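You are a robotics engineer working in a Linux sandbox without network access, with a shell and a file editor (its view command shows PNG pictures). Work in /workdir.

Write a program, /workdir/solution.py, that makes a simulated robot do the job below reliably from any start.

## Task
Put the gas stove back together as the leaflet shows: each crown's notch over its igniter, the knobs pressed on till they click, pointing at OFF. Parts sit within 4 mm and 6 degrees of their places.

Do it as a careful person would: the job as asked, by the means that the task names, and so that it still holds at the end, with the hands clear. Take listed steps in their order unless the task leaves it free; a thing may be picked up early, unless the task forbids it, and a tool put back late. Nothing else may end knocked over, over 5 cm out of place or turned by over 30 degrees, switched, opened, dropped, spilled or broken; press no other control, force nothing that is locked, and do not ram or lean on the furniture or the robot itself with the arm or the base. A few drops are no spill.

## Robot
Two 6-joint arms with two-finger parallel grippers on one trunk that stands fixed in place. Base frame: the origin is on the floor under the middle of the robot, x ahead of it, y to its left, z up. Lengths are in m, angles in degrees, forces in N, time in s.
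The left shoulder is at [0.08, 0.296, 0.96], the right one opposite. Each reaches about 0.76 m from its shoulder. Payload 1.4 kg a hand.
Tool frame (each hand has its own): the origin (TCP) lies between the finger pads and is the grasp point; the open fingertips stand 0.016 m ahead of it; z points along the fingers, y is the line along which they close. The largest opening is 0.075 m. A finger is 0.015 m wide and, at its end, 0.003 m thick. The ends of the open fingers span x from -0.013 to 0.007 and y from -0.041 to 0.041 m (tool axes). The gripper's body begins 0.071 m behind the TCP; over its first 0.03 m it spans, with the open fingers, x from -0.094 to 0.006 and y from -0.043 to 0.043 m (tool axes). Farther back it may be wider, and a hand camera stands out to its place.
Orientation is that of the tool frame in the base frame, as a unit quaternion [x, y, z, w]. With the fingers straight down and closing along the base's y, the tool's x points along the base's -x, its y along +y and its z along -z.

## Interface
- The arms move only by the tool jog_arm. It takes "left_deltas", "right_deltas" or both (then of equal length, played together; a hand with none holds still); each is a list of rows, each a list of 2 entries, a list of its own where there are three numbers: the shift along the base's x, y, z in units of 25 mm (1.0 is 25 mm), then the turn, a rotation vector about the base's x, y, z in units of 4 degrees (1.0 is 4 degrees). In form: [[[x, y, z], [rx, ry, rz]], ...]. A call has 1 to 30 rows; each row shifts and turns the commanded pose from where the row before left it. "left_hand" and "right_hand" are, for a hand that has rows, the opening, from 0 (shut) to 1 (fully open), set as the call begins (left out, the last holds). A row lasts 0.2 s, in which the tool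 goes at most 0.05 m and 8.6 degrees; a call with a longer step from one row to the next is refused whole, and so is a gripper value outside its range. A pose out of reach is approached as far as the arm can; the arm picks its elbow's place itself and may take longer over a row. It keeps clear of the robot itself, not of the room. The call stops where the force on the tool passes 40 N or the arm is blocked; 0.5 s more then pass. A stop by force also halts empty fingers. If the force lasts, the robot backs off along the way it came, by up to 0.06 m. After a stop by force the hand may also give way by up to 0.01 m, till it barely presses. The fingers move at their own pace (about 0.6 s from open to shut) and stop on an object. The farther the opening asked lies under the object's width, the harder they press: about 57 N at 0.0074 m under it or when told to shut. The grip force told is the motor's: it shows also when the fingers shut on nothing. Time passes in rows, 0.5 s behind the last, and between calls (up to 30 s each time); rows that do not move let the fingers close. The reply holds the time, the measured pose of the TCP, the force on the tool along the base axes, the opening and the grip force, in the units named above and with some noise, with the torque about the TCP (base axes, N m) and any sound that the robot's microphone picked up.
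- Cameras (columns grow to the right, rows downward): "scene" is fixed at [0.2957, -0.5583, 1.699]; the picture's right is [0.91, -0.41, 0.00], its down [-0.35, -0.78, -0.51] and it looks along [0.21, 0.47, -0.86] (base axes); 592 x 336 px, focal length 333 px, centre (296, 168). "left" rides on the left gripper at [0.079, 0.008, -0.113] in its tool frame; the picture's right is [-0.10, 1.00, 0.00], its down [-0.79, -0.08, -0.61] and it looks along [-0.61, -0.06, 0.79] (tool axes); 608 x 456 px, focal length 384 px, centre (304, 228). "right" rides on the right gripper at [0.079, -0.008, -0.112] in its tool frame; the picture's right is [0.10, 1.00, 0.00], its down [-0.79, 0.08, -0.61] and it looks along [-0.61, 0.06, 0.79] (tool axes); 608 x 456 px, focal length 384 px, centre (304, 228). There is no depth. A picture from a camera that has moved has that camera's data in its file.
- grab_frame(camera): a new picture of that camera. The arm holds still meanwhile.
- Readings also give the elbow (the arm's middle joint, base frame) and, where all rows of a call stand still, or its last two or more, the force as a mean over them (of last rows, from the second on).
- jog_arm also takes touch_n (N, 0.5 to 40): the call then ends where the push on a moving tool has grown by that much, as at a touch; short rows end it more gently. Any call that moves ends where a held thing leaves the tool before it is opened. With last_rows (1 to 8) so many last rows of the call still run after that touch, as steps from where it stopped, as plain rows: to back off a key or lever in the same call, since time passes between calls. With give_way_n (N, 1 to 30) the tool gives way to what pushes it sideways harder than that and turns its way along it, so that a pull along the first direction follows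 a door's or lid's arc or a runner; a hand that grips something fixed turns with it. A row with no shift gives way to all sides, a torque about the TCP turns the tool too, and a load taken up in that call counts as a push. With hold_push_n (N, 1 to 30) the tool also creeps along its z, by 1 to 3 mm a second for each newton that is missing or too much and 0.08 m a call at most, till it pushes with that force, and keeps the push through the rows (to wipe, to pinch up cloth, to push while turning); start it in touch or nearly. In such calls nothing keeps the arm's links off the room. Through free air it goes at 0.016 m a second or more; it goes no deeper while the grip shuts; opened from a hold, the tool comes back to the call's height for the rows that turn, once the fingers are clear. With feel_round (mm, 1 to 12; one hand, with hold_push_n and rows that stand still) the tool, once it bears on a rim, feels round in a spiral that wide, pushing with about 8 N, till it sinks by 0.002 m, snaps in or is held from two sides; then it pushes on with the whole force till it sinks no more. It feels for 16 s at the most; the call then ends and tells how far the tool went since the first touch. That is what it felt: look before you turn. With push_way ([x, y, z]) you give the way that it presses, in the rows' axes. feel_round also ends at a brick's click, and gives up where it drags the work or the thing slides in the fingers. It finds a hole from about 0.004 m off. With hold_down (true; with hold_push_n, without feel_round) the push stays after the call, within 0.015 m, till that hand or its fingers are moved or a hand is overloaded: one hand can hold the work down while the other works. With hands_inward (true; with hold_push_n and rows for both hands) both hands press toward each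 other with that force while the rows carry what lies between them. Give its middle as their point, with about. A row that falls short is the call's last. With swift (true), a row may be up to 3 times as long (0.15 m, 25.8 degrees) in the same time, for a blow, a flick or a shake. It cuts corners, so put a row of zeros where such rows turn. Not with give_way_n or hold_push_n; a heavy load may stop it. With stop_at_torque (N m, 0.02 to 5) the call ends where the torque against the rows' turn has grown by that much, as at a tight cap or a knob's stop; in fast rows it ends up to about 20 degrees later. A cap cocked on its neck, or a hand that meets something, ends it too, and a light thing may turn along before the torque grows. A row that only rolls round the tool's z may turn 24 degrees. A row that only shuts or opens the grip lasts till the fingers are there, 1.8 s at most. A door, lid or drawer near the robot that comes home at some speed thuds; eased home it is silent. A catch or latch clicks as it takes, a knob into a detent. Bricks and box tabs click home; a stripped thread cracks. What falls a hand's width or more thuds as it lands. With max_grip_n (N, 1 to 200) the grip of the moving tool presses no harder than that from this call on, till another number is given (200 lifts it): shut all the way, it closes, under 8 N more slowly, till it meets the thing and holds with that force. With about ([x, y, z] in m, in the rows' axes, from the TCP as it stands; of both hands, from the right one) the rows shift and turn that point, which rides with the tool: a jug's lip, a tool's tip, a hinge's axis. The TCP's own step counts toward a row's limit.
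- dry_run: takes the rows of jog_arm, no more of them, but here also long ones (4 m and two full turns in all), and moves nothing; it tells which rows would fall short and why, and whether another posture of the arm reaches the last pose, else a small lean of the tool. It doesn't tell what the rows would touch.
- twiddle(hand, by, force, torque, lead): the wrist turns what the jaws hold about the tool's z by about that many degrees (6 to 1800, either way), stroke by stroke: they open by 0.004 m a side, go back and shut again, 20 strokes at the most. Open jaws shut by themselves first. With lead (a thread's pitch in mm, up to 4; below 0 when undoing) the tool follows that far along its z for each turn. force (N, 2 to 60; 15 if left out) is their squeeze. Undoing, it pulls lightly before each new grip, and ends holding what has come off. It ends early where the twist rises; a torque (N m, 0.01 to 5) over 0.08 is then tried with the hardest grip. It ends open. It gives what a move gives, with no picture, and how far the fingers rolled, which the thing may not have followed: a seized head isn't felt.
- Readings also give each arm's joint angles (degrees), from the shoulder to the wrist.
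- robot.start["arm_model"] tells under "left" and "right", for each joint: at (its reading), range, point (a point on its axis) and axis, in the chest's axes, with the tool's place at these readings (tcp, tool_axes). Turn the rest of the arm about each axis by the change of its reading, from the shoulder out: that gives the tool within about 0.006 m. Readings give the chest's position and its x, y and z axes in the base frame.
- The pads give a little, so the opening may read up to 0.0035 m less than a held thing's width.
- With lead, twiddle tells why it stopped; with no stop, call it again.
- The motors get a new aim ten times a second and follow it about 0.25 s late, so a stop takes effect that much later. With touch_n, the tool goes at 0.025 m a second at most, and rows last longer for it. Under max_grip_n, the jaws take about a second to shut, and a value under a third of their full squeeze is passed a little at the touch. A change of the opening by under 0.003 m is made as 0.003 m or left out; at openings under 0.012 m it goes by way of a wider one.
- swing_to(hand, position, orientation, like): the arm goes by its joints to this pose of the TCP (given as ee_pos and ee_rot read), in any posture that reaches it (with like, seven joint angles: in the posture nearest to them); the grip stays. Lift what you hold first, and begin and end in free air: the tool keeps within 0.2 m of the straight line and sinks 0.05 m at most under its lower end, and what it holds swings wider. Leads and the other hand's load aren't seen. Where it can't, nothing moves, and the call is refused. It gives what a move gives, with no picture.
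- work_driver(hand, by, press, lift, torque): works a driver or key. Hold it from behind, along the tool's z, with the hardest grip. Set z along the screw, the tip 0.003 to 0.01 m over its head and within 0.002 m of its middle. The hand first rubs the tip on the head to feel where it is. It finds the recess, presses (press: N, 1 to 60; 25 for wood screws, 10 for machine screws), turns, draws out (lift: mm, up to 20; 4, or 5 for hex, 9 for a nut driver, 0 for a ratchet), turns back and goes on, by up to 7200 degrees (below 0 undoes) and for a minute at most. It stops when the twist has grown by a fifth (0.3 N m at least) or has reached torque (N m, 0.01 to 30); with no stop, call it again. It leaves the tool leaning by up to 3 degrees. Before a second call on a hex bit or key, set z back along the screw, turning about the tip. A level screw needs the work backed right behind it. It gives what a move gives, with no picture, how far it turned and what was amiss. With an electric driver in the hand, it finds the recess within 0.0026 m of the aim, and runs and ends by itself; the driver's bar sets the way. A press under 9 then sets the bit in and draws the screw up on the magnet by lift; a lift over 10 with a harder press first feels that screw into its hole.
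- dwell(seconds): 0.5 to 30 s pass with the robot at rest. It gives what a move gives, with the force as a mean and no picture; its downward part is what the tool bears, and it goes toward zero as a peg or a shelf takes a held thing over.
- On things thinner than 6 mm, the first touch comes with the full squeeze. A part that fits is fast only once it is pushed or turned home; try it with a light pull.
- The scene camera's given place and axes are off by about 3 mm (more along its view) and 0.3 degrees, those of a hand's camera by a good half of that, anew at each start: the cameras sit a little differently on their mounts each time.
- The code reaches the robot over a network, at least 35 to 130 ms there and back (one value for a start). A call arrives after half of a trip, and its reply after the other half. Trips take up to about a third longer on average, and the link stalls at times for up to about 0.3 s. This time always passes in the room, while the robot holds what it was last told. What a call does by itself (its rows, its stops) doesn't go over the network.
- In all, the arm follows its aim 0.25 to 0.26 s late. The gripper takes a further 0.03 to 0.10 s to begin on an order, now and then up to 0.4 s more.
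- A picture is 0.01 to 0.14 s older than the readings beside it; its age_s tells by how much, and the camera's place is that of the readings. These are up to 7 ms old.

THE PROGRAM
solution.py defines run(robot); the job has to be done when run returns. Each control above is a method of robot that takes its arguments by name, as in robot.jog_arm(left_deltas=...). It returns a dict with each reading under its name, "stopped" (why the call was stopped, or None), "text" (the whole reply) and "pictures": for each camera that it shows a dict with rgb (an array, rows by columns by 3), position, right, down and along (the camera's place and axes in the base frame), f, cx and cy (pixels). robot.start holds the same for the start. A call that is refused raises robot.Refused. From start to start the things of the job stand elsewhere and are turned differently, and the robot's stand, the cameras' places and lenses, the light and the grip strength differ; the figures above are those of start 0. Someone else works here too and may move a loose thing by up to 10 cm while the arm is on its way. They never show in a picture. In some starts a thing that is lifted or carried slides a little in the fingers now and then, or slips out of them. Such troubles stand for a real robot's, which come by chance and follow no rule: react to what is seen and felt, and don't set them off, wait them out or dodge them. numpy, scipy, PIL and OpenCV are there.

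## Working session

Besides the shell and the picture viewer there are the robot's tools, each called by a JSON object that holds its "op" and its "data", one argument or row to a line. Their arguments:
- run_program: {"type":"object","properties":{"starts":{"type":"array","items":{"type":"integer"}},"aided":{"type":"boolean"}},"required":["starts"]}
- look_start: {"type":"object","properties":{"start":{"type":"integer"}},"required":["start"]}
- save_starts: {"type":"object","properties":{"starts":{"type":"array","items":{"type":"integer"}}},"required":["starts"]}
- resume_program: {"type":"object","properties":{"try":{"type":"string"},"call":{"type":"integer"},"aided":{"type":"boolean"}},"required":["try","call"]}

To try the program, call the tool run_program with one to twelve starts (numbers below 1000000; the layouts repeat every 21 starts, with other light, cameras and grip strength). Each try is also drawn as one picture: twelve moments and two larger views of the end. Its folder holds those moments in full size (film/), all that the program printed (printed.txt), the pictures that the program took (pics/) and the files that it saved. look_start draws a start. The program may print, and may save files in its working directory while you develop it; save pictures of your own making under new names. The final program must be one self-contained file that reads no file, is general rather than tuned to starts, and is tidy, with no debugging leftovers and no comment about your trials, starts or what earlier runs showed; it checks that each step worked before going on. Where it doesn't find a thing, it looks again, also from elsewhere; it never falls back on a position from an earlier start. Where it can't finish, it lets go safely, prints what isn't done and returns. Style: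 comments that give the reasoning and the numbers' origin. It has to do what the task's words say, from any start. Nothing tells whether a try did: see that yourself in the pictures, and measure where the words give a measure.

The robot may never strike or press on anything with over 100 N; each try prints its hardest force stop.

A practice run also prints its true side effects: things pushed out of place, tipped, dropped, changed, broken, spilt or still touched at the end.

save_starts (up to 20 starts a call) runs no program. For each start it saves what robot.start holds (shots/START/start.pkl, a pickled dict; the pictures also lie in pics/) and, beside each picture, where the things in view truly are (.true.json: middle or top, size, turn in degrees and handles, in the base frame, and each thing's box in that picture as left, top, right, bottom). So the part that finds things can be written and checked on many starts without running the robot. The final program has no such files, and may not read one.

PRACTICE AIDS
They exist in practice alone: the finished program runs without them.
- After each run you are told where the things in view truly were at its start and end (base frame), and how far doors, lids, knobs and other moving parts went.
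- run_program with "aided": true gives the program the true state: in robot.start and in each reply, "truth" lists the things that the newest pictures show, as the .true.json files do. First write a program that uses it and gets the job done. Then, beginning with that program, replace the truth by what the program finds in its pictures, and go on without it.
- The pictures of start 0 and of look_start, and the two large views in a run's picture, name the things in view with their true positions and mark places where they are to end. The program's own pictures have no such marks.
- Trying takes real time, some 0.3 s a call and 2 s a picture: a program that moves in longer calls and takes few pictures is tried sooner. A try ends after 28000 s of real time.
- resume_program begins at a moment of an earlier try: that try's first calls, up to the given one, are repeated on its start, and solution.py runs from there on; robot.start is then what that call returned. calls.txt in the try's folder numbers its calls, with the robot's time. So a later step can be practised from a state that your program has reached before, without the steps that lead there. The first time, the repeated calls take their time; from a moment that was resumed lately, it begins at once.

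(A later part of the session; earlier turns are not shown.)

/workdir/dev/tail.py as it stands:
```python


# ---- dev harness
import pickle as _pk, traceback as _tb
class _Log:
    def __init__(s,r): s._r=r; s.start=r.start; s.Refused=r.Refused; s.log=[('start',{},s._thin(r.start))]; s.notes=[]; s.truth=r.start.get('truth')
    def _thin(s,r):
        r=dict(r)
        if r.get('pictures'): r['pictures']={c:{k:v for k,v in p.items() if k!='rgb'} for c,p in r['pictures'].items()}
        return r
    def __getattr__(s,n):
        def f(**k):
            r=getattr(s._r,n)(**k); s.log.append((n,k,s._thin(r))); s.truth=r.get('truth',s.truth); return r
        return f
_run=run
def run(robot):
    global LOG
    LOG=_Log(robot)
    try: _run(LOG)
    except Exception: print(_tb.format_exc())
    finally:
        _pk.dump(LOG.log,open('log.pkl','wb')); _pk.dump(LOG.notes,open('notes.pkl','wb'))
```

```bash
cd /workdir; cat runs/015_start7/trace.txt
```

```text
go 5.0 [0. 0. 0.] [5.9 0.1 0.5] [17.3, 61.6, 0.0, 18.8, 73.3, 89.2, -1.3]
dwell 6.0 [ 0.7 -0.1 -8.8] [ 6.  -0.3 -1.6] [17.3, 62.6, 0.0, 18.8, 73.1, 89.2, -1.3]
dwell 7.1 [ 0.7 -0.2 -8.8] [5.  0.9 0.4] [17.3, 62.6, 0.0, 18.8, 73.1, 89.2, -1.3]
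dwell 8.1 [ 0.7 -0.2 -8.7] [ 5.7 -0.3  0.2] [17.3, 62.6, 0.0, 18.8, 73.1, 89.2, -1.3]
dwell 9.2 [ 0.7 -0.2 -8.7] [ 5.6 -0.2 -0.4] [17.3, 62.6, 0.0, 18.8, 73.1, 89.2, -1.3]
dwell 10.2 [ 0.6 -0.2 -8.6] [ 6.6 -0.1 -0.4] [17.3, 62.6, 0.0, 18.8, 73.1, 89.2, -1.3]
dwell 11.3 [ 0.6 -0.2 -8.6] [ 5.8 -0.8 -0.9] [17.3, 62.6, 0.0, 18.8, 73.1, 89.2, -1.3]
dwell 12.4 [ 0.6 -0.2 -8.5] [ 4.7  0.5 -1.1] [17.3, 62.6, 0.0, 18.9, 73.1, 89.2, -1.4]
dwell 13.4 [ 0.6 -0.2 -8.5] [ 5.8  0.7 -1.3] [17.3, 62.5, 0.0, 18.9, 73.1, 89.2, -1.4]
dwell 14.7 [ 0.6 -0.2 -8.4] [ 5.2  0.6 -0.7] [17.3, 62.5, 0.0, 18.9, 73.1, 89.2, -1.4]
dwell 15.7 [ 0.5 -0.2 -8.4] [ 5.2  0.4 -0.5] [17.3, 62.5, 0.0, 18.9, 73.1, 89.2, -1.4]
dwell 16.8 [ 0.5 -0.2 -8.3] [ 4.4  0.1 -0.3] [17.3, 62.5, 0.0, 18.9, 73.1, 89.2, -1.4]
dwell 17.8 [ 0.3 -0.1 -8.1] [ 4.9  0.5 -0.5] [17.3, 62.5, 0.0, 18.9, 73.1, 89.2, -1.4]
dwell4 22.4 [ 0.3 -0.1 -7.9] [ 4.   0.2 -0.8] [17.3, 62.4, 0.0, 19.0, 73.1, 89.2, -1.4]
dwell4 26.9 [ 0.3 -0.2 -7.6] [ 4.4 -0.1 -0.4] [17.3, 62.4, 0.0, 19.0, 73.1, 89.2, -1.4]
dwell4 31.5 [ 0.3 -0.2 -7.6] [5.1 0.2 0.3] [17.3, 62.3, 0.0, 19.1, 73.1, 89.2, -1.4]
zero 32.3 [ 0.3 -0.2 -7.5] [ 4.   0.2 -0.8] [17.3, 62.3, 0.0, 19.1, 73.1, 89.2, -1.4]
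zero 33.0 [ 0.3 -0.2 -7.5] [ 4.1  0.1 -0.3] [17.3, 62.3, 0.0, 19.1, 73.0, 89.2, -1.4]
zero 33.8 [ 0.3 -0.2 -7.4] [ 3.6  0.6 -0.7] [17.3, 62.3, 0.0, 19.1, 73.0, 89.2, -1.4]
zero 34.6 [ 0.3 -0.2 -7.4] [ 4.3 -0.6 -0.3] [17.3, 62.3, 0.0, 19.1, 73.0, 89.2, -1.4]
zero 35.4 [ 0.3 -0.2 -7.4] [ 3.3 -0.3 -1.1] [17.3, 62.3, 0.0, 19.1, 73.0, 89.2, -1.4]
zero 36.1 [ 0.3 -0.2 -7.3] [ 4.9 -0.  -0.2] [17.3, 62.3, 0.0, 19.1, 73.0, 89.2, -1.4]
zero 36.9 [ 0.3 -0.2 -7.3] [ 4.  -0.4 -0.5] [17.3, 62.3, 0.0, 19.1, 73.0, 89.2, -1.4]
zero 37.7 [ 0.3 -0.2 -7.2] [ 4.4  1.  -0.8] [17.3, 62.3, 0.0, 19.1, 73.0, 89.2, -1.4]
zero 38.4 [ 0.3 -0.2 -7.2] [ 3.9  0.1 -0.9] [17.3, 62.3, 0.0, 19.1, 73.0, 89.2, -1.4]
zero 39.2 [ 0.3 -0.3 -7.1] [ 3.8 -0.2  0. ] [17.3, 62.3, 0.0, 19.1, 73.0, 89.2, -1.4]
step 40.6 [ 0.3 -0.3 -7.1] [ 3.6  0.7 -0.1] [17.3, 62.2, 0.0, 19.1, 73.0, 89.2, -1.4]
step 41.9 [ 2.2 -0.6 -0.3] [-6.5  0.1 -3.3] [17.3, 58.0, 0.0, 26.3, 68.4, 89.2, -1.4]
step 43.3 [ 4.1 -0.4  2.3] [-2.  -0.8 -0.7] [17.3, 58.3, 0.0, 25.3, 68.5, 89.2, -1.4]
step 44.7 [ 2.6 -0.9 -1.8] [-6.2  0.3 -2.8] [17.4, 57.4, 0.0, 27.8, 67.4, 89.2, -1.4]
step 46.0 [ 4.5 -0.5  1.2] [3.9 0.7 1.7] [17.3, 58.7, 0.0, 24.7, 68.8, 89.2, -1.4]
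step 47.4 [ 3.5 -0.6 -2.6] [ 0.  -0.1  0.2] [17.3, 57.4, 0.0, 28.1, 66.9, 89.2, -1.4]
step 48.8 [ 2.8 -0.8 -4.8] [ 0.8  0.8 -0.8] [17.4, 57.0, 0.0, 29.3, 66.3, 89.2, -1.4]
step 50.2 [ 2.2 -0.8 -6.8] [0.1 0.6 0.1] [17.4, 56.6, 0.0, 30.5, 65.7, 89.2, -1.4]
step 51.5 [ 2.2 -1.1 -6.9] [ 0.  -0.3  0. ] [17.4, 56.6, 0.0, 30.6, 65.6, 89.2, -1.4]
step 52.9 [ 2.1 -0.6 -8.8] [-0.5 -0.2 -1. ] [17.4, 56.1, 0.0, 31.9, 64.8, 89.2, -1.4]
dwell 54.0 [ 2.1 -0.6 -8.8] [-0.3 -0.3 -0.3] [17.4, 56.1, 0.0, 31.9, 64.8, 89.2, -1.4]
dwell 55.0 [ 2.2 -0.7 -8.8] [ 0.3  0.3 -0.5] [17.4, 56.1, 0.0, 31.9, 64.8, 89.2, -1.4]
dwell 56.1 [ 2.2 -0.7 -8.7] [-0.7 -0.9 -1.1] [17.4, 56.1, 0.0, 31.9, 64.8, 89.2, -1.4]
dwell 57.1 [ 2.2 -0.7 -8.7] [-0.7  1.4 -0.5] [17.4, 56.1, 0.0, 31.9, 64.8, 89.2, -1.4]
dwell 58.2 [ 2.2 -0.7 -8.7] [-0.9  0.3 -0.6] [17.4, 56.1, 0.0, 31.9, 64.8, 89.2, -1.4]
dwell 59.3 [ 2.2 -0.7 -8.7] [-0.  -0.2 -0.4] [17.4, 56.1, 0.0, 31.9, 64.8, 89.2, -1.4]
slow 60.8 [  2.4  -0.8 -10.5] [-0.   0.6 -0.2] [17.4, 55.8, 0.0, 32.9, 64.0, 89.2, -1.4]
slow 62.4 [  1.5  -1.1 -12.8] [ 0.4  0.3 -0.1] [17.4, 55.3, 0.0, 34.4, 63.1, 89.2, -1.4]
slow 64.0 [  1.6  -0.8 -12.8] [-0.6 -0.7 -0.2] [17.4, 55.3, 0.0, 34.4, 63.1, 89.2, -1.4]
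slow 65.5 [  1.6  -0.6 -13.8] [0.  0.2 0.7] [17.3, 55.1, 0.0, 35.1, 62.7, 89.2, -1.4]
slow 67.1 [  1.8  -0.7 -13.3] [-1.8  0.3 -0.9] [17.4, 55.2, 0.0, 34.8, 62.8, 89.2, -1.4]
slow 68.7 [  2.3  -0.7 -13.9] [-0.1 -0.3  0.1] [17.3, 55.2, 0.0, 35.0, 62.6, 89.2, -1.4]
slow 70.3 [  2.   -0.8 -16.8] [1.2 0.4 0.8] [17.4, 55.0, 0.0, 35.9, 61.9, 89.2, -1.4]
slow 71.8 [  2.5  -0.8 -17.8] [0.3 0.4 0.6] [17.4, 55.0, 0.0, 36.2, 61.6, 89.2, -1.4]
long 74.6 [  1.8  -0.6 -22.5] [ 1.1 -0.6 -0.8] [17.3, 54.7, 0.0, 37.7, 60.6, 89.2, -1.4]
long 77.4 [  2.6  -0.8 -22.6] [0.9 0.4 0.3] [17.4, 54.7, 0.0, 37.8, 60.3, 89.2, -1.4]
long 80.1 [  2.4  -0.5 -25. ] [ 0.9 -0.2  0.4] [17.3, 54.6, 0.0, 38.6, 59.8, 89.2, -1.4]
long 82.9 [  2.2  -0.8 -27.3] [1.3 0.6 0. ] [17.4, 54.4, 0.0, 39.4, 59.2, 89.2, -1.4]
long 85.7 [  2.1  -0.8 -29.2] [ 1.5 -0.1 -0.3] [17.4, 54.3, 0.0, 40.0, 58.8, 89.2, -1.4]
long 88.5 [  1.8  -1.  -30.5] [-0.1 -0.1 -0.5] [17.4, 54.2, 0.0, 40.5, 58.5, 89.2, -1.4]
long 91.2 [  2.2  -0.7 -32.4] [ 2.8 -0.2  1. ] [17.4, 54.1, 0.0, 41.2, 57.9, 89.2, -1.4]
long 94.0 [  2.1  -0.8 -32.4] [1.8 0.5 0.9] [17.4, 54.1, 0.0, 41.2, 57.9, 89.2, -1.4]
```

```bash
cd /workdir; ls; wc -l src/*.py dev/trace.py dev/tail.py; cat dev/build.py
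```

```text
dev
pics
runs
shots
solution.py
src
start0
   82 src/a_head.py
  281 src/b_shapes.py
  265 src/c_vision.py
  206 src/d_arm.py
   50 src/e_world.py
  138 src/f_plan.py
  353 src/g_job.py
   49 dev/trace.py
   22 dev/tail.py
 1446 total
import sys,glob
src=''.join(open(f).read() for f in sorted(glob.glob('/workdir/src/[a-y]_*.py')))
mode=sys.argv[1] if len(sys.argv)>1 else 'dev'
if mode=='final': out=src.rstrip()+'\n'
else: out=src+''.join(open(f).read() for f in sys.argv[2:])+open('/workdir/dev/tail.py').read()
compile(out,'s','exec'); open('/workdir/solution.py','w').write(out); print(len(out.splitlines()),'lines')
```

```bash
cd /workdir; cat src/a_head.py src/b_shapes.py
```

```text
"""Puts a three-burner gas stove together: crowns, caps, pan supports, knobs."""
import cv2
import numpy as np
from numpy.linalg import inv, norm
from scipy.ndimage import gaussian_filter1d
from scipy.optimize import least_squares
from scipy.spatial.transform import Rotation

MM = 0.001
X, Y, Z = 0, 1, 2


# ---------------------------------------------------------------- poses (4 x 4)

def shift(x=0.0, y=0.0, z=0.0):
    """A pure shift; arrays give a stack of poses."""
    t = np.stack(np.broadcast_arrays(x, y, z), -1)
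    T = np.tile(np.eye(4), t.shape[:-1] + (1, 1))
    T[..., :3, 3] = t
    return T


def turn(axis, degrees):
    """A pure turn about X, Y or Z; an array gives a stack of poses."""
    a = np.radians(degrees)
    T = np.tile(np.eye(4), np.shape(a) + (1, 1))
    i, j = (axis + 1) % 3, (axis + 2) % 3
    T[..., i, i] = T[..., j, j] = np.cos(a)
    T[..., j, i], T[..., i, j] = np.sin(a), -np.sin(a)
    return T


def pose(rotation, position):
    T = np.eye(4)
    T[:3, :3], T[:3, 3] = rotation.as_matrix(), position
    return T


def from_twist(v):
    """The pose of a shift (m) and a rotation vector (rad)."""
    return pose(Rotation.from_rotvec(v[3:]), v[:3])


def to_twist(T):
    return np.concatenate([T[..., :3, 3], Rotation.from_matrix(T[..., :3, :3]).as_rotvec()], -1)


def adjoint(T):
    """Carries a twist from the axes of T into the axes that T is given in."""
    R = T[:3, :3]
    return np.block([[R, np.cross(T[:3, 3], R.T).T], [np.zeros((3, 3)), R]])


def spread(mm, degrees):
    """Standard deviations of a twist, from mm and degrees (one figure or three each)."""
    return np.r_[np.ones(3) * mm * MM, np.radians(np.ones(3) * degrees)]


def apply(T, points):
    return np.asarray(points) @ T[:3, :3].T + T[:3, 3]


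def unit(v):
    return v / (norm(v, axis=-1, keepdims=True) + 1e-12)


def wrap(degrees, period=360):
    return (degrees + period / 2) % period - period / 2


def yaw_of(T):
    return np.degrees(np.arctan2(T[1, 0] - T[0, 1], T[0, 0] + T[1, 1]))


def tilt_of(T):
    return np.degrees(np.arccos(np.clip(T[2, 2], -1, 1)))


def level(x, y, z, yaw):
    return shift(x, y, z) @ turn(Z, yaw)


# ---------------------------------------------------------------- shapes
#
# A solid is a box (x0, x1, y0, y1, z0, z1) or an upright cylinder (x, y, r, z0, z1).
# An edge sample is a row: point (3), tangent (3), contrast. Contrast +1 says that it is
# brighter to the right of the tangent as the camera sees it, -1 darker, 0 just different.

def solids(*in_mm):
    return [np.array(s, float) * MM for s in in_mm]


def corners(s):
    """Points whose hull is the solid."""
    if len(s) == 5:
        return np.vstack([ring(*s[:3], z, 16, 0)[:, :3] for z in s[3:]])
    return np.array([(x, y, z) for x in s[:2] for y in s[2:4] for z in s[4:]])


def line(a, b, count, contrast, trim=0.1):
    a, b = np.array(a, float), np.array(b, float)
    along = np.linspace(trim, 1 - trim, count + 2)[1:-1, None]
    return np.c_[a + (b - a) * along, np.tile(unit(b - a), (count, 1)), np.full(count, contrast)]


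def ring(x, y, r, z, count, contrast):
    a = (np.arange(count) + 0.5) * 2 * np.pi / count
    c, s = np.cos(a), np.sin(a)
    return np.c_[x + r * c, y + r * s, np.full(count, z), -s, c, 0 * a, np.full(count, contrast)]


def rectangle(x0, x1, y0, y1):
    """Its sides as pairs of corners, anticlockwise."""
    points = np.array([(x0, y0), (x1, y0), (x1, y1), (x0, y1)])
    return list(zip(points, np.roll(points, -1, 0)))


def rightward(edges, eye):
    """Unit vectors square to the line of sight, to the right of each tangent."""
    return unit(np.cross(edges[:, :3] - eye, edges[:, 3:6]))


def hidden(points, eye, bodies, margin=0.0):
    """Which of the points have one of the solids between them and the eye."""
    ray = eye - points
    ray = np.where(np.abs(ray) < 1e-9, 1e-9, ray)
    result = np.zeros(len(points), bool)
    for s in bodies:
        if len(s) == 5:
            off = points[:, :2] - s[:2]
            a, b = (ray[:, :2] ** 2).sum(1), (off * ray[:, :2]).sum(1)
            half = np.sqrt(np.maximum(b * b - a * ((off ** 2).sum(1) - (s[2] + margin) ** 2), 0))
            first = np.c_[(-b - half) / a, (s[3] - margin - points[:, 2]) / ray[:, 2]]
            last = np.c_[(-b + half) / a, (s[4] + margin - points[:, 2]) / ray[:, 2]]
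        else:
            first, last = (s[0::2] - margin - points) / ray, (s[1::2] + margin - points) / ray
        enter, leave = np.minimum(first, last).max(1), np.maximum(first, last).min(1)
        result |= np.minimum(leave, 1) > np.maximum(enter, 0) + 1e-6
    return result


def contour(s, eye, step):
    """The outline of one solid as seen from the eye, with the outside to the right."""
    if len(s) == 5:
        x, y, r, z0, z1 = s
        rim = ring(x, y, r, z1, max(12, int(2 * np.pi * r / step)), 1)
        near = ((eye[:2] - rim[:, :2]) * (rim[:, :2] - s[:2])).sum(1) > 0
        rim[:, 2] = np.where(near, z0 if eye[2] > z0 else z1, z1 if eye[2] > z1 else z0)
        pieces, middle = [rim], np.array([x, y, (z0 + z1) / 2])
        toward = eye[:2] - s[:2]
        if norm(toward) > 1.2 * r:
            for side in (1, -1):
                a = np.arctan2(toward[1], toward[0]) + side * np.arccos(r / norm(toward))
                foot = s[:2] + r * np.array([np.cos(a), np.sin(a)])
                pieces.append(line((*foot, z0), (*foot, z1), int(1.5 * (z1 - z0) / step), 1))
    else:
        limits = s.reshape(3, 2)
        pieces, middle = [], limits.mean(1)
        facing = np.c_[eye < limits[:, 0], eye > limits[:, 1]]
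        for k, m, n in np.ndindex(3, 2, 2):
            i, j = (k + 1) % 3, (k + 2) % 3
            if facing[i, m] != facing[j, n]:
                ends = np.empty((2, 3))
                ends[:, k], ends[:, i], ends[:, j] = limits[k], limits[i, m], limits[j, n]
                pieces.append(line(*ends, max(1, int(np.ptp(limits[k]) / step)), 1, 0.03))
    edges = np.vstack(pieces)
    edges[((edges[:, :3] - middle) * rightward(edges, eye)).sum(1) < 0, 3:6] *= -1
    return edges


def silhouette(bodies, eye, step, rounding=0.0, contrast=1):
    """The outline of the solids together, their edges rounded by that radius."""
    cores = [s + rounding * np.array((0, 0, -1, 1, -1) if len(s) == 5 else (1, -1) * 3) for s in bodies]
    edges = np.vstack([contour(s, eye, step) for s in cores])
    out = rightward(edges, eye)
    edges[:, :3] += rounding * out
    edges[:, 6] = contrast
    # Keep a sample only where the background shows 1.5 mm beside it.
    return edges[~hidden(2 * (edges[:, :3] + 1.5 * MM * out) - eye, eye, bodies)]


# The parts' sizes are measured from close-ups. Every origin lies under the part's middle.
#   bodies    the solids it is made of
#   rims      circles (radius, height) that give it away in a picture
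#   mark      points on its top that show which way it is turned, and points on both sides of them
#   period    the turn after which it looks the same (the planner's step, if it is round)
#   seat      y and z of its origin on the stove, entry: how far above that it can first touch
#   ways      headings of the hand (about the part's z, from its x) from which it can be gripped
#   tip       where the fingertips go: how far short of its middle, and how high
#   width     what lies between the fingers then
#   weight    in newtons, from how far it makes the arm sag

class Crown:
    """A brass disc on a stub that goes into the burner's cup; its notch lies toward -y."""
    period, height = 360, 22 * MM
    stub, under, bore, chamfer, notch, notch_depth = 9 * MM, 12.1 * MM, 10.7 * MM, 1.0 * MM, 4.1 * MM, 7.3 * MM
    seat, entry, tip = (35 * MM, -3.2 * MM), 12 * MM, (0, 7 * MM)
    # Not with a pad on the notch.
    ways = [way for way in range(0, 360, 10) if abs(wrap(way, 180)) > 25]

    def __init__(self, size, diameter):
        self.name, self.radius, self.width = size + " crown", diameter / 2 * MM, diameter * MM
        self.weight = 2.1 * (diameter / 58) ** 2
        self.rims = [(self.radius, self.height), (self.bore, self.height)]
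        self.mark = np.array([[(x + dx, depth * MM - self.radius - x * x / self.width, self.height)
                               for dx in (-MM, MM) for depth in (2.5, 4, 5.5)] for x in (0, -7 * MM, 7 * MM)])

    @property
    def bodies(self):
        return [np.array((0, 0, self.radius, self.under, self.height)), np.array((0, 0, self.stub, 0, self.under))]

    def edges(self, eye):
        r, top, w, c = self.radius, self.height, self.notch, self.chamfer
        # Brass may be brighter or darker than what lies behind it, so any contrast will do.
        rim = ring(0, 0, r, top, 48, 0)
        rim = rim[((eye[:2] - rim[:, :2]) * rim[:, :2]).sum(1) > 0]
        outer = np.vstack([silhouette(self.bodies, eye, 3 * MM, contrast=0), rim])
        outer = outer[(np.abs(outer[:, X]) > w + MM) | (outer[:, Y] > 0) | (outer[:, Z] < self.under - MM)]
        # The dark of the bore ends at the chamfer's foot, or at its brim where that hides the foot.
        foot, brim = ring(0, 0, self.bore, top - c, 20, 1), ring(0, 0, self.bore + c, top, 20, 1)
        sight = eye - foot[:, :3]
        covered = norm(foot[:, :2] + sight[:, :2] * c / sight[:, Z:], axis=1) > self.bore + c
        mouth, back = -np.sqrt(r * r - w * w), self.notch_depth - r
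        notch = [line((-w, back, top), (w, back, top), 3, 0)] + [line((x, mouth, top), (x, back, top), 3, 0) for x in (-w, w)]
        notch += [line((x, mouth, top), (x, mouth, self.under), 4, 0) for x in (-w, w) if eye[Y] < -0.6 * norm(eye)]
        return np.vstack([outer, np.where(covered[:, None], brim, foot)] + notch)


class Cap:
    """A glossy black disc, rounded above, on a stub that goes into the crown's bore."""
    period, height, mark = 10, 12 * MM, None
    stub, under, rounding = 8.5 * MM, 5.8 * MM, 1.7 * MM
    seat, entry, tip = (35 * MM, 13 * MM), 6 * MM, (0, 6.3 * MM)
    ways = list(range(0, 360, 10))

    def __init__(self, size, diameter):
        self.name, self.radius, self.width = size + " cap", diameter / 2 * MM, diameter * MM
        self.weight = 1.5 * (diameter / 57) ** 2
        self.rims = [(self.radius, 10 * MM)]

    @property
    def bodies(self):
        return [np.array((0, 0, self.radius, self.under, self.height)), np.array((0, 0, self.stub, 0, self.under))]

    def edges(self, eye):
        # Glare can make its top the brighter side of an edge.
        lower = silhouette(self.bodies, eye, 3 * MM)
        upper = silhouette(self.bodies[:1], eye, 3 * MM, self.rounding, contrast=0)
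        return np.vstack([lower[lower[:, Z] < 9.5 * MM], upper[upper[:, Z] > 9.5 * MM]])


class Support:
    """A square frame that lies in the burner's well, with four posts and four prongs."""
    name, period, radius, height, mark, rims = "pan support", 90, 79 * MM, 43.3 * MM, None, None
    outer, inner, frame, bar, under, reach = 55.6 * MM, 50.2 * MM, 8.3 * MM, 2.9 * MM, 33.1 * MM, 18.2 * MM
    seat, entry, tip, width = (35 * MM, -4.9 * MM), 4.9 * MM, (30 * MM, 33 * MM), 6 * MM
    weight = 2.6
    ways = [0, 90, 180, 270]  # by the nearest prong

    @property
    def bodies(self):
        a, b, w = self.inner, self.outer, self.bar
        one = [(-b, b, a, b, 0, self.frame), (-w, w, a, b, 0, self.height), (-w, w, self.reach, b, self.under, self.height)]
        two = one + [(x0, x1, -y1, -y0, z0, z1) for x0, x1, y0, y1, z0, z1 in one]
        return list(np.array(two + [(y0, y1, x0, x1, z0, z1) for x0, x1, y0, y1, z0, z1 in two]))

    def edges(self, eye):
        return silhouette(self.bodies, eye, 7 * MM)


class Knob:
    """A black skirt with a ridge; the white pointer on the ridge lies toward +y."""
    name, period, radius, height = "knob", 360, 18 * MM, 22 * MM
    skirt, half, length, rounding = 6 * MM, 6.2 * MM, 16.3 * MM, 1.8 * MM
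    pointer, pointer_from, pointer_to, pointer_z = 1.45 * MM, 0.6 * MM, 14.3 * MM, 22.4 * MM
    rims = [(radius, 3 * MM)]
    mark = np.array([[(x, y, 22) for y in (4, 6, 8, 10, 12)] for x in (0, -3.6, 3.6)]) * MM
    seat, entry, tip, width = (-75.7 * MM, 3.3 * MM), 10.7 * MM, (0, 9.5 * MM), 12.5 * MM
    weight = 0.2
    ways = [90, 270]  # by the ridge

    @property
    def bodies(self):
        return [np.array((0, 0, self.radius, 0, self.skirt)),
                np.array((-self.half, self.half, -self.length, self.length, self.skirt, self.height))]

    def edges(self, eye):
        skirt, ridge = self.bodies
        pointer = [line((*a, self.pointer_z), (*b, self.pointer_z), 1 + int(norm(b - a) / (2.5 * MM)), -1)
                   for a, b in rectangle(-self.pointer, self.pointer, self.pointer_from, self.pointer_to)]
        lower, upper = contour(skirt, eye, 2.5 * MM), silhouette([ridge], eye, 2.5 * MM, self.rounding)
        rim = ring(0, 0, self.radius, self.skirt, 32, 0)
        rim = rim[((eye[:2] - rim[:, :2]) * rim[:, :2]).sum(1) > 0.3 * self.radius * norm(eye[:2])]
        outline = np.vstack([lower[~hidden(lower[:, :3], eye, [ridge], MM)], rim,
                             upper[~hidden(2 * upper[:, :3] - eye, eye, [skirt], MM)]])
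        outline[outline[:, Z] > self.skirt / 2, 6] = 0  # glossy like the caps
        return np.vstack([outline] + pointer)


# The leaflet puts the burners large, small, medium from the left.
CROWNS = [Crown("large", 58), Crown("small", 44), Crown("medium", 51)]
CAPS = [Cap("large", 57.3), Cap("small", 43.3), Cap("medium", 50.3)]
SUPPORT, KNOB = Support(), Knob()
KINDS = CROWNS + CAPS + [SUPPORT, KNOB]


class Stove:
    """The bare stove; the origin is in the middle of its deck, x to the right, y to the back."""
    columns = np.array([-135, 0, 135]) * MM
    burner_y, spindle_y = 35 * MM, -75.7 * MM
    well, well_depth = 57.75 * MM, 4.9 * MM
    half_width, half_depth, skirt, height = 209.8 * MM, 110 * MM, 48.7 * MM, 57 * MM
    body = solids((-210, 210, -110, 111, -57, 0))
    cups = solids(*[(x, 35, 14.2, -4.9, 8.7) for x in columns / MM])
    igniters = solids(*[(x, 35 - ahead, 2, -4.9, 16) for x, ahead in zip(columns / MM, (25.7, 19.3, 22.2))])
    collars = solids(*[(x, -75.7, 8.7, 0, 3.25) for x in columns / MM])
    spindles = solids(*[(x, -75.7, 3.2, 3.25, 14) for x in columns / MM])
    # OFF, MAX and MIN round each spindle: middle of the ink (x, y, z) and half size of a window.
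    words = np.array([(x + dx, -75.7 + dy, 0.7, a, b) for x in columns / MM for dx, dy, a, b in
                      ((-0.9, 32.45, 14, 7), (-33.85, 0, 11, 6), (-0.4, -25.9, 10, 6))]) * MM

    def edges(self, eye):
        flat = []
        for x in self.columns:
            for a, b in rectangle(x - self.well, x + self.well, self.burner_y - self.well, self.burner_y + self.well):
                # A wall that faces the eye is as white as the deck: the contrast lies at its foot.
                facing = (eye[:2] - a) @ [a[1] - b[1], b[0] - a[0]] > 0
                flat.append(line((*a, 0), (*b, 0), 10 if facing else 16, 1, 0.05))
                if facing:
                    flat.append(line((*a, -self.well_depth), (*b, -self.well_depth), 10, 1, 0.05))
        for a, b in rectangle(-self.half_width, self.half_width, -self.half_depth, self.half_depth + 0.9 * MM):
            facing = (eye[:2] - a) @ [b[1] - a[1], a[0] - b[0]] > 0
            z = -self.skirt if facing else 0
            flat.append(line((*a, z), (*b, z), int(norm(b - a) / (13 * MM)), -1, 0.03))
        flat = np.vstack(flat)
        flat = flat[~hidden(flat[:, :3], eye, self.cups, 2 * MM)]
        edges = np.vstack([flat] + [contour(s, eye, 3 * MM) for s in self.cups + self.collars])
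        return edges[~hidden(edges[:, :3], eye, self.igniters + self.spindles, 1.5 * MM)]


STOVE = Stove()


class Fingers:
    """The fingertips' outline as the hand's own camera sees it (tool axes)."""
    # Ends of the straight stretches, y counted from the pad: pad's back, pad's end, outside twice.
    STRETCHES = np.array([[(-33.7, 0, -25), (-9.8, 0, 10)], [(-4, 0, 14.3), (5, 0, 14.4)],
                          [(7, 3.1, 10), (7, 7.4, -14)], [(7, 11.75, -24), (7, 19.3, -42)]]) * MM

    def __init__(self, gap):
        self.gap = gap

    def edges(self, eye):
        out = []
        for side in (1, -1):
            place = lambda points: (points + np.array([0, self.gap / 2, 0])) * [1, side, 1]
            edges = np.vstack([line(*place(ends), int(norm(ends[1] - ends[0]) / (2.5 * MM)), 1, 0) for ends in self.STRETCHES])
            inside = place(np.array([-3, 1, -3]) * MM)
            edges[((edges[:, :3] - inside) * rightward(edges, eye)).sum(1) < 0, 3:6] *= -1
            out.append(edges)
        return np.vstack(out)
```

```bash
cd /workdir; cat src/c_vision.py
```

```text
# ---------------------------------------------------------------- pictures

# What the hand hides of its own camera's picture: corners of a finger (tool axes, y from its
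# pad) and of the rack that drives it.
FINGER = np.array([(7, 2.6, 14.4), (7, 7.8, -16), (7, 26.5, -59), (7, 27, -68), (-40, 25, -70),
                   (-60, 0, -63), (-6.8, 0, 14.4), (7, 0, 14.4)]) * MM
RACK = np.array([(5, -35, -66), (5, 26, -66), (5, 26, -85), (5, -35, -85)]) * MM


def camera_pose(picture):
    axes = np.array([picture["right"], picture["down"], picture["along"]]).T
    return pose(Rotation.from_matrix(axes), picture["position"])


def sample(image, pixels):
    pixels = pixels.astype(np.float32)
    return cv2.remap(image, pixels[..., 0], pixels[..., 1], cv2.INTER_LINEAR, borderMode=cv2.BORDER_REPLICATE)


class View:
    """A hand camera's picture with a mask of what is not to be trusted in it."""

    def __init__(self, picture, arm):
        self.rgb = picture["rgb"].astype(np.float32)
        self.gray = self.rgb @ np.float32([0.2, 0.5, 0.3])
        self.focal, self.centre = picture["f"], np.array([picture["cx"], picture["cy"]]) - 0.5
        self.arm, self.gap = arm, arm.gap
        self.reading = camera_pose(picture) @ inv(arm.given_mount)
        self.unmask()

    @property
    def camera(self):
        return self.arm.true(self.reading) @ self.arm.mount

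    def unmask(self, fingers_too=False):
        """Leaves only the picture's border and the hand masked."""
        self.mask = np.pad(np.zeros(np.array(self.gray.shape) - 6, np.uint8), 3, constant_values=1)
        self.mask[-50:] = 1  # the gripper's body
        if not fingers_too:
            hand, near = inv(self.arm.mount), np.sign(self.arm.mount[Y, 3])
            for outline, side in ((FINGER, 1), (FINGER, -1), (RACK, near)):
                self.cover(apply(hand, (outline + [0, self.gap / 2, 0]) * [1, side, 1]), 4, convex=False)

    def project(self, points):
        return self.focal * points[..., :2] / np.maximum(points[..., 2:], MM) + self.centre

    def clear(self, pixels):
        at = np.clip(pixels.round(), 0, np.array(self.mask.shape[::-1]) - 1).astype(int)
        return self.mask[at[..., 1], at[..., 0]] == 0

    def cover(self, points, margin, convex=True):
        """Masks the polygon of these points (camera axes) and a margin in pixels."""
        if points[:, Z].min() > 10 * MM:
            polygon = self.project(points).round().astype(np.int32)
            polygon = cv2.convexHull(polygon) if convex else polygon
            cv2.fillPoly(self.mask, [polygon], 1)
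            cv2.polylines(self.mask, [polygon], True, 1, 2 * margin)

    def cover_solids(self, bodies, T, margin=5):
        """Masks solids whose pose in the camera's axes is T."""
        for s in bodies:
            self.cover(apply(T, corners(s)), margin)

    def trace(self, T, edges):
        """The pixels of the edge samples of a model at pose T, and their normals."""
        points = apply(T, edges[:, :3])
        pixels = self.project(points)
        along = unit(self.project(points + 0.1 * MM * edges[:, 3:6] @ T[:3, :3].T) - pixels)
        return pixels, np.c_[-along[:, 1], along[:, 0]]

    def seek(self, pixels, normals, contrast, reach):
        """How far along each normal the nearest strong edge lies, and its relative contrast."""
        steps = np.arange(-reach - 6, reach + 6.01, 0.5)
        spots = pixels[:, None] + normals[:, None] * steps[:, None]
        aside = (normals[:, ::-1] * [1, -1])[:, None]
        profile = sum(sample(self.rgb, spots + k * aside) for k in (-1.2, 0, 1.2)) / 3
        slope = 2 * gaussian_filter1d(profile, 1.6, axis=1, order=1)

        def rate(slope):
            # Colour is more blurred than brightness, so it counts only where the contrast is unknown.
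            return np.where(contrast[:, None] == 0, norm(slope, axis=2) / np.sqrt(3), slope @ [0.2, 0.5, 0.3] * contrast[:, None])

        # Shadows, glare and wood grain are soft: only what is sharper than 3 pixels tells of an edge.
        score, soft = rate(slope), rate(gaussian_filter1d(slope, 6, axis=1))
        relative = (score - np.maximum(soft, 0)) / (gaussian_filter1d(profile.mean(2), 3, axis=1) + 25)
        peak = (score[:, 1:-1] > score[:, :-2]) & (score[:, 1:-1] >= score[:, 2:])
        peak &= (np.abs(steps[1:-1]) <= reach) & self.clear(spots[:, 1:-1])
        merit = np.where(peak, relative[:, 1:-1] * np.exp(-0.5 * (steps[1:-1] / (0.8 * reach)) ** 2), 0)
        rows, best = np.arange(len(pixels)), merit.argmax(1) + 1
        a, b, c = (score[rows, best + k] for k in (-1, 0, 1))
        offset = steps[best] + np.clip(0.25 * (a - c) / np.minimum(a - 2 * b + c, -1e-6), -0.5, 0.5)
        return offset, np.where(merit.max(1) > 0, relative[rows, best], 0)

    def find_words(self, T):
        """The printed words that are in plain view, as (point on the stove, pixel) pairs."""
        eye = inv(T)[:3, 3]
        for word in STOVE.words[~hidden(STOVE.words[:, :3], eye, STOVE.spindles, 8 * MM)]:
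            distance = norm(eye - word[:3])
            if distance > 0.28 or eye[Z] < 0.33 * distance:
                continue
            xs, ys = np.meshgrid(np.linspace(-1, 1, 57) * word[3], np.linspace(-1, 1, 29) * word[4])
            window = np.stack([xs, ys, 0 * xs], -1) + word[:3]
            pixels = self.project(apply(T, window))
            if not self.clear(pixels).all():
                continue
            patch = sample(self.gray, pixels)
            paper = cv2.morphologyEx(cv2.GaussianBlur(patch, (0, 0), 1.5), cv2.MORPH_CLOSE, np.ones((21, 21)))
            ink = 1 - patch / (paper + 1)
            darkest = np.percentile(ink, 95)
            if darkest > 0.08:
                weight = np.clip(ink - 0.15 * darkest, 0, None)[..., None]
                yield word[:3], self.project(apply(T, (window * weight).sum((0, 1)) / weight.sum()))


class Fit:
    """A model laid on a picture's edges, starting from the pose T (camera axes).

    sigma says how far the pose may be off along and about the model's own axes. Results:
    T, info (what the picture alone tells of the pose), seen (samples in view) and share
    (the part of them that lies within a pixel of an edge).
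    """
    FAINT = 0.014  # relative contrast under which a slope is grain or shading

    def __init__(self, view, model, T, sigma, reaches=(8, 4, 2.5, 2), start=None, axes=np.eye(4)):
        self.T, self.share, self.seen, self.in_view = T if start is None else start, 0.0, 0, 0.0
        stiffness = adjoint(axes).T @ np.diag(sigma ** -2.0) @ adjoint(axes)
        for reach in reaches:
            edges = model.edges(inv(self.T)[:3, 3])
            pixels, normals = view.trace(self.T, edges)
            usable = view.clear(pixels)
            if usable.sum() < 8:
                return
            edges, pixels, normals = edges[usable], pixels[usable], normals[usable]
            offset, strength = view.seek(pixels, normals, edges[:, 6], reach)
            points, targets = edges[:, :3], pixels + normals * offset[:, None]
            trust = np.clip(strength / self.FAINT - 1, 0, 1)
            if model is STOVE and reach <= 4:
                # A word fixes a point both ways, as well as four edge samples do.
                for point, pixel in view.find_words(self.T):
                    points, targets = np.vstack([points, point, point]), np.vstack([targets, pixel, pixel])
                    normals, trust = np.vstack([normals, np.eye(2)]), np.r_[trust, 4, 4]
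            for step in range(5):
                seen = apply(self.T, points)
                miss = ((targets - view.project(seen)) * normals).sum(1)
                gain = np.c_[normals, -(normals * seen[:, :2]).sum(1) / seen[:, Z]] * view.focal / seen[:, Z:]
                gain = gain @ self.T[:3, :3]
                jacobian = np.c_[gain, np.cross(points, gain)]
                weight = trust / (1 + (miss / max(0.6, 0.5 * reach * 0.7 ** step)) ** 2) ** 2
                self.info = jacobian.T @ (jacobian * weight[:, None])
                pull = jacobian.T @ (weight * miss) + stiffness @ to_twist(inv(self.T) @ T)
                self.T = self.T @ from_twist(np.linalg.solve(self.info + stiffness, pull))
        self.points, self.targets, self.normals, self.weight = points, targets, normals, weight
        self.good = (np.abs(miss) < 1) & (trust > 0.3)
        self.share, self.seen, self.in_view = self.good.mean(), len(points), usable.mean()


class Slider:
    """Finds the small turn of the camera that best lays a model on the picture."""

    def __init__(self, view, reach):
        self.view, self.reach = view, reach
        smooth = cv2.GaussianBlur(np.log(view.gray + 25), (0, 0), 2.5)
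        slopes = np.array([cv2.Sobel(smooth, -1, 1, 0), cv2.Sobel(smooth, -1, 0, 1)]) / 8 * (view.mask == 0)
        self.slopes = np.pad(slopes / (norm(slopes, axis=0) + 0.015), ((0, 0), (2 * reach,) * 2, (2 * reach,) * 2))

    def best(self, model, T, rolls=(0,)):
        view, reach = self.view, self.reach
        edges, tried = model.edges(inv(T)[:3, 3]), []
        for roll in rolls:
            rolled = turn(Z, roll) @ T
            pixels, normals = view.trace(rolled, edges)
            near = (np.abs(pixels - view.centre) < view.centre + reach - 1).all(1)
            score = np.zeros((reach + 1, reach + 1), np.float32)
            for (u, v), n, contrast in zip((pixels[near] + reach).round().astype(int), np.float32(normals[near]), edges[near, 6]):
                patch = self.slopes[:, v:v + 2 * reach + 1:2, u:u + 2 * reach + 1:2]
                match = patch[0] * n[0] + patch[1] * n[1]
                score += (np.maximum(match, 0) if contrast > 0 else np.minimum(match, 0) if contrast else match) ** 2
            down, right = 2 * np.array(np.unravel_index(score.argmax(), score.shape)) - reach
            # Away from the picture's middle a turn shifts things some 10 % farther.
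            tried.append((score.max(), from_twist(np.r_[0, 0, 0, -down, right, 0] * 0.9 / view.focal) @ rolled))
        return max(tried, key=lambda entry: entry[0])


def find_mark(view, kind, T):
    """The turn about its z at which the mark of a part at T stands out most, and by how much."""
    turns = np.arange(0, 360, 2)
    points = np.einsum("tij,knj->tkni", (T @ turn(Z, turns))[:, :3, :3], kind.mark) + T[:3, 3]
    pixels = view.project(points).reshape(len(turns), -1, 2)
    colour = np.log(sample(view.rgb, pixels) + 25).reshape(points.shape)
    score = norm(colour[:, 1:] - colour[:, :1], axis=-1).mean(2).min(1) * view.clear(pixels).all(1)
    score = gaussian_filter1d(score, 1.5, mode="wrap")
    best = turns[score.argmax()]
    return best, score.max() - score[np.abs(wrap(turns - best)) > 30].max()


def fit_standing(view, kind, T, doubt=4):
    """Fits a part that stands upright near T (base frame, doubt in mm), whichever way it is turned."""
    sigma = spread((doubt, doubt, 2), (0.4, 0.4, 8))
    T = inv(view.camera) @ T
    scale = view.focal * MM / max(T[Z, 3], 0.05)  # pixels for a millimetre
    fit, clarity = Fit(view, kind, T, sigma, (max(4, doubt * scale), 4, 2.5)), 0
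    if fit.share > 0.3:
        degrees = 0
        if kind.mark is not None:
            degrees, clarity = find_mark(view, kind, fit.T)
        start = fit.T @ turn(Z, degrees)
        fit = Fit(view, kind, T @ turn(Z, yaw_of(inv(T) @ start)), sigma, (4, 2.5, 2), start)
    fit.clarity = clarity
    return fit


class Overhead:
    """The picture redrawn from above on level planes, to search for parts standing at one height."""
    CELL, CELLS = 1.5 * MM, 480

    def __init__(self, view, floor):
        self.view, self.floor, self.camera, self.fields = view, floor, view.camera, {}
        ahead = unit(self.camera[:2, Z] + self.camera[:2, Y])
        self.origin = self.camera[:2, 3] + 0.22 * ahead - self.CELL * self.CELLS / 2

    def field(self, height):
        """Each cell's edge as a complex number: twice its direction, of size up to 1; and where it is seen."""
        if height not in self.fields:
            xs, ys = np.meshgrid(*(self.origin[:, None] + self.CELL * np.arange(self.CELLS)))
            points = apply(inv(self.camera), np.stack([xs, ys, np.full_like(xs, self.floor + height)], -1))
            pixels = self.view.project(points)
            # Farther off than 2.2 times the camera's height the view is too flat to tell anything.
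            seen = self.view.clear(pixels) & (norm(points, axis=-1) < 2.2 * (self.camera[Z, 3] - self.floor))
            smooth = cv2.GaussianBlur(np.log(sample(self.view.rgb, pixels) + 25), (0, 0), 0.8)
            slope = (cv2.Sobel(smooth, -1, 1, 0) + 1j * cv2.Sobel(smooth, -1, 0, 1)) / 8
            edge = (slope ** 2).mean(2) / ((np.abs(slope) ** 2).mean(2) + 0.03 ** 2) * seen
            self.fields[height] = edge, seen.astype(np.float32)
        return self.fields[height]

    def match(self, edges):
        """How well level edge samples fit at each cell, from -1 to 1."""
        total = weight = 0
        for height in np.unique(edges[:, Z]):
            own, (edge, seen) = edges[edges[:, Z] == height], self.field(height)
            size = int(np.abs(own[:, :2]).max() / self.CELL) + 2
            kernel = np.zeros((2 * size + 1,) * 2, np.complex64)
            columns, rows = (own[:, :2] / self.CELL).round().astype(int).T + size
            np.add.at(kernel, (rows, columns), -(own[:, 3] + 1j * own[:, 4]) ** 2)
            correlate = lambda image, part: cv2.filter2D(np.float32(image), -1, np.float32(part), borderType=cv2.BORDER_CONSTANT)
            total = total + correlate(edge.real, kernel.real) + correlate(edge.imag, kernel.imag)
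            weight = weight + correlate(seen, np.abs(kernel))
        return total / np.maximum(weight, 0.75 * len(edges))

    def candidates(self, kind, count=4):
        """Poses (base frame) at which the outline of this kind of part shows best."""
        if kind.rims:
            yaws, shapes = [0], [np.vstack([ring(0, 0, r, z, int(4000 * r), 0) for r, z in kind.rims])]
        else:
            yaws = np.arange(0, kind.period, 5)
            sides = np.vstack([line((*a, kind.frame / 2), (*b, kind.frame / 2), 50, 0, 0)
                               for half in (kind.inner - MM, kind.outer + MM) for a, b in rectangle(-half, half, -half, half)])
            shapes = [np.c_[apply(turn(Z, yaw), sides[:, :3]), apply(turn(Z, yaw), sides[:, 3:6])] for yaw in yaws]
        scores = np.array([self.match(shape) for shape in shapes])
        best = scores.max(0)
        rows, columns = np.nonzero((best == cv2.dilate(best, np.ones((21, 21)))) & (best > 0.3))
        order = np.argsort(-best[rows, columns])[:count]
        return [level(*(self.origin + self.CELL * np.array([c, r])), self.floor, yaws[scores[:, r, c].argmax()])
                for r, c in zip(rows[order], columns[order])]
```

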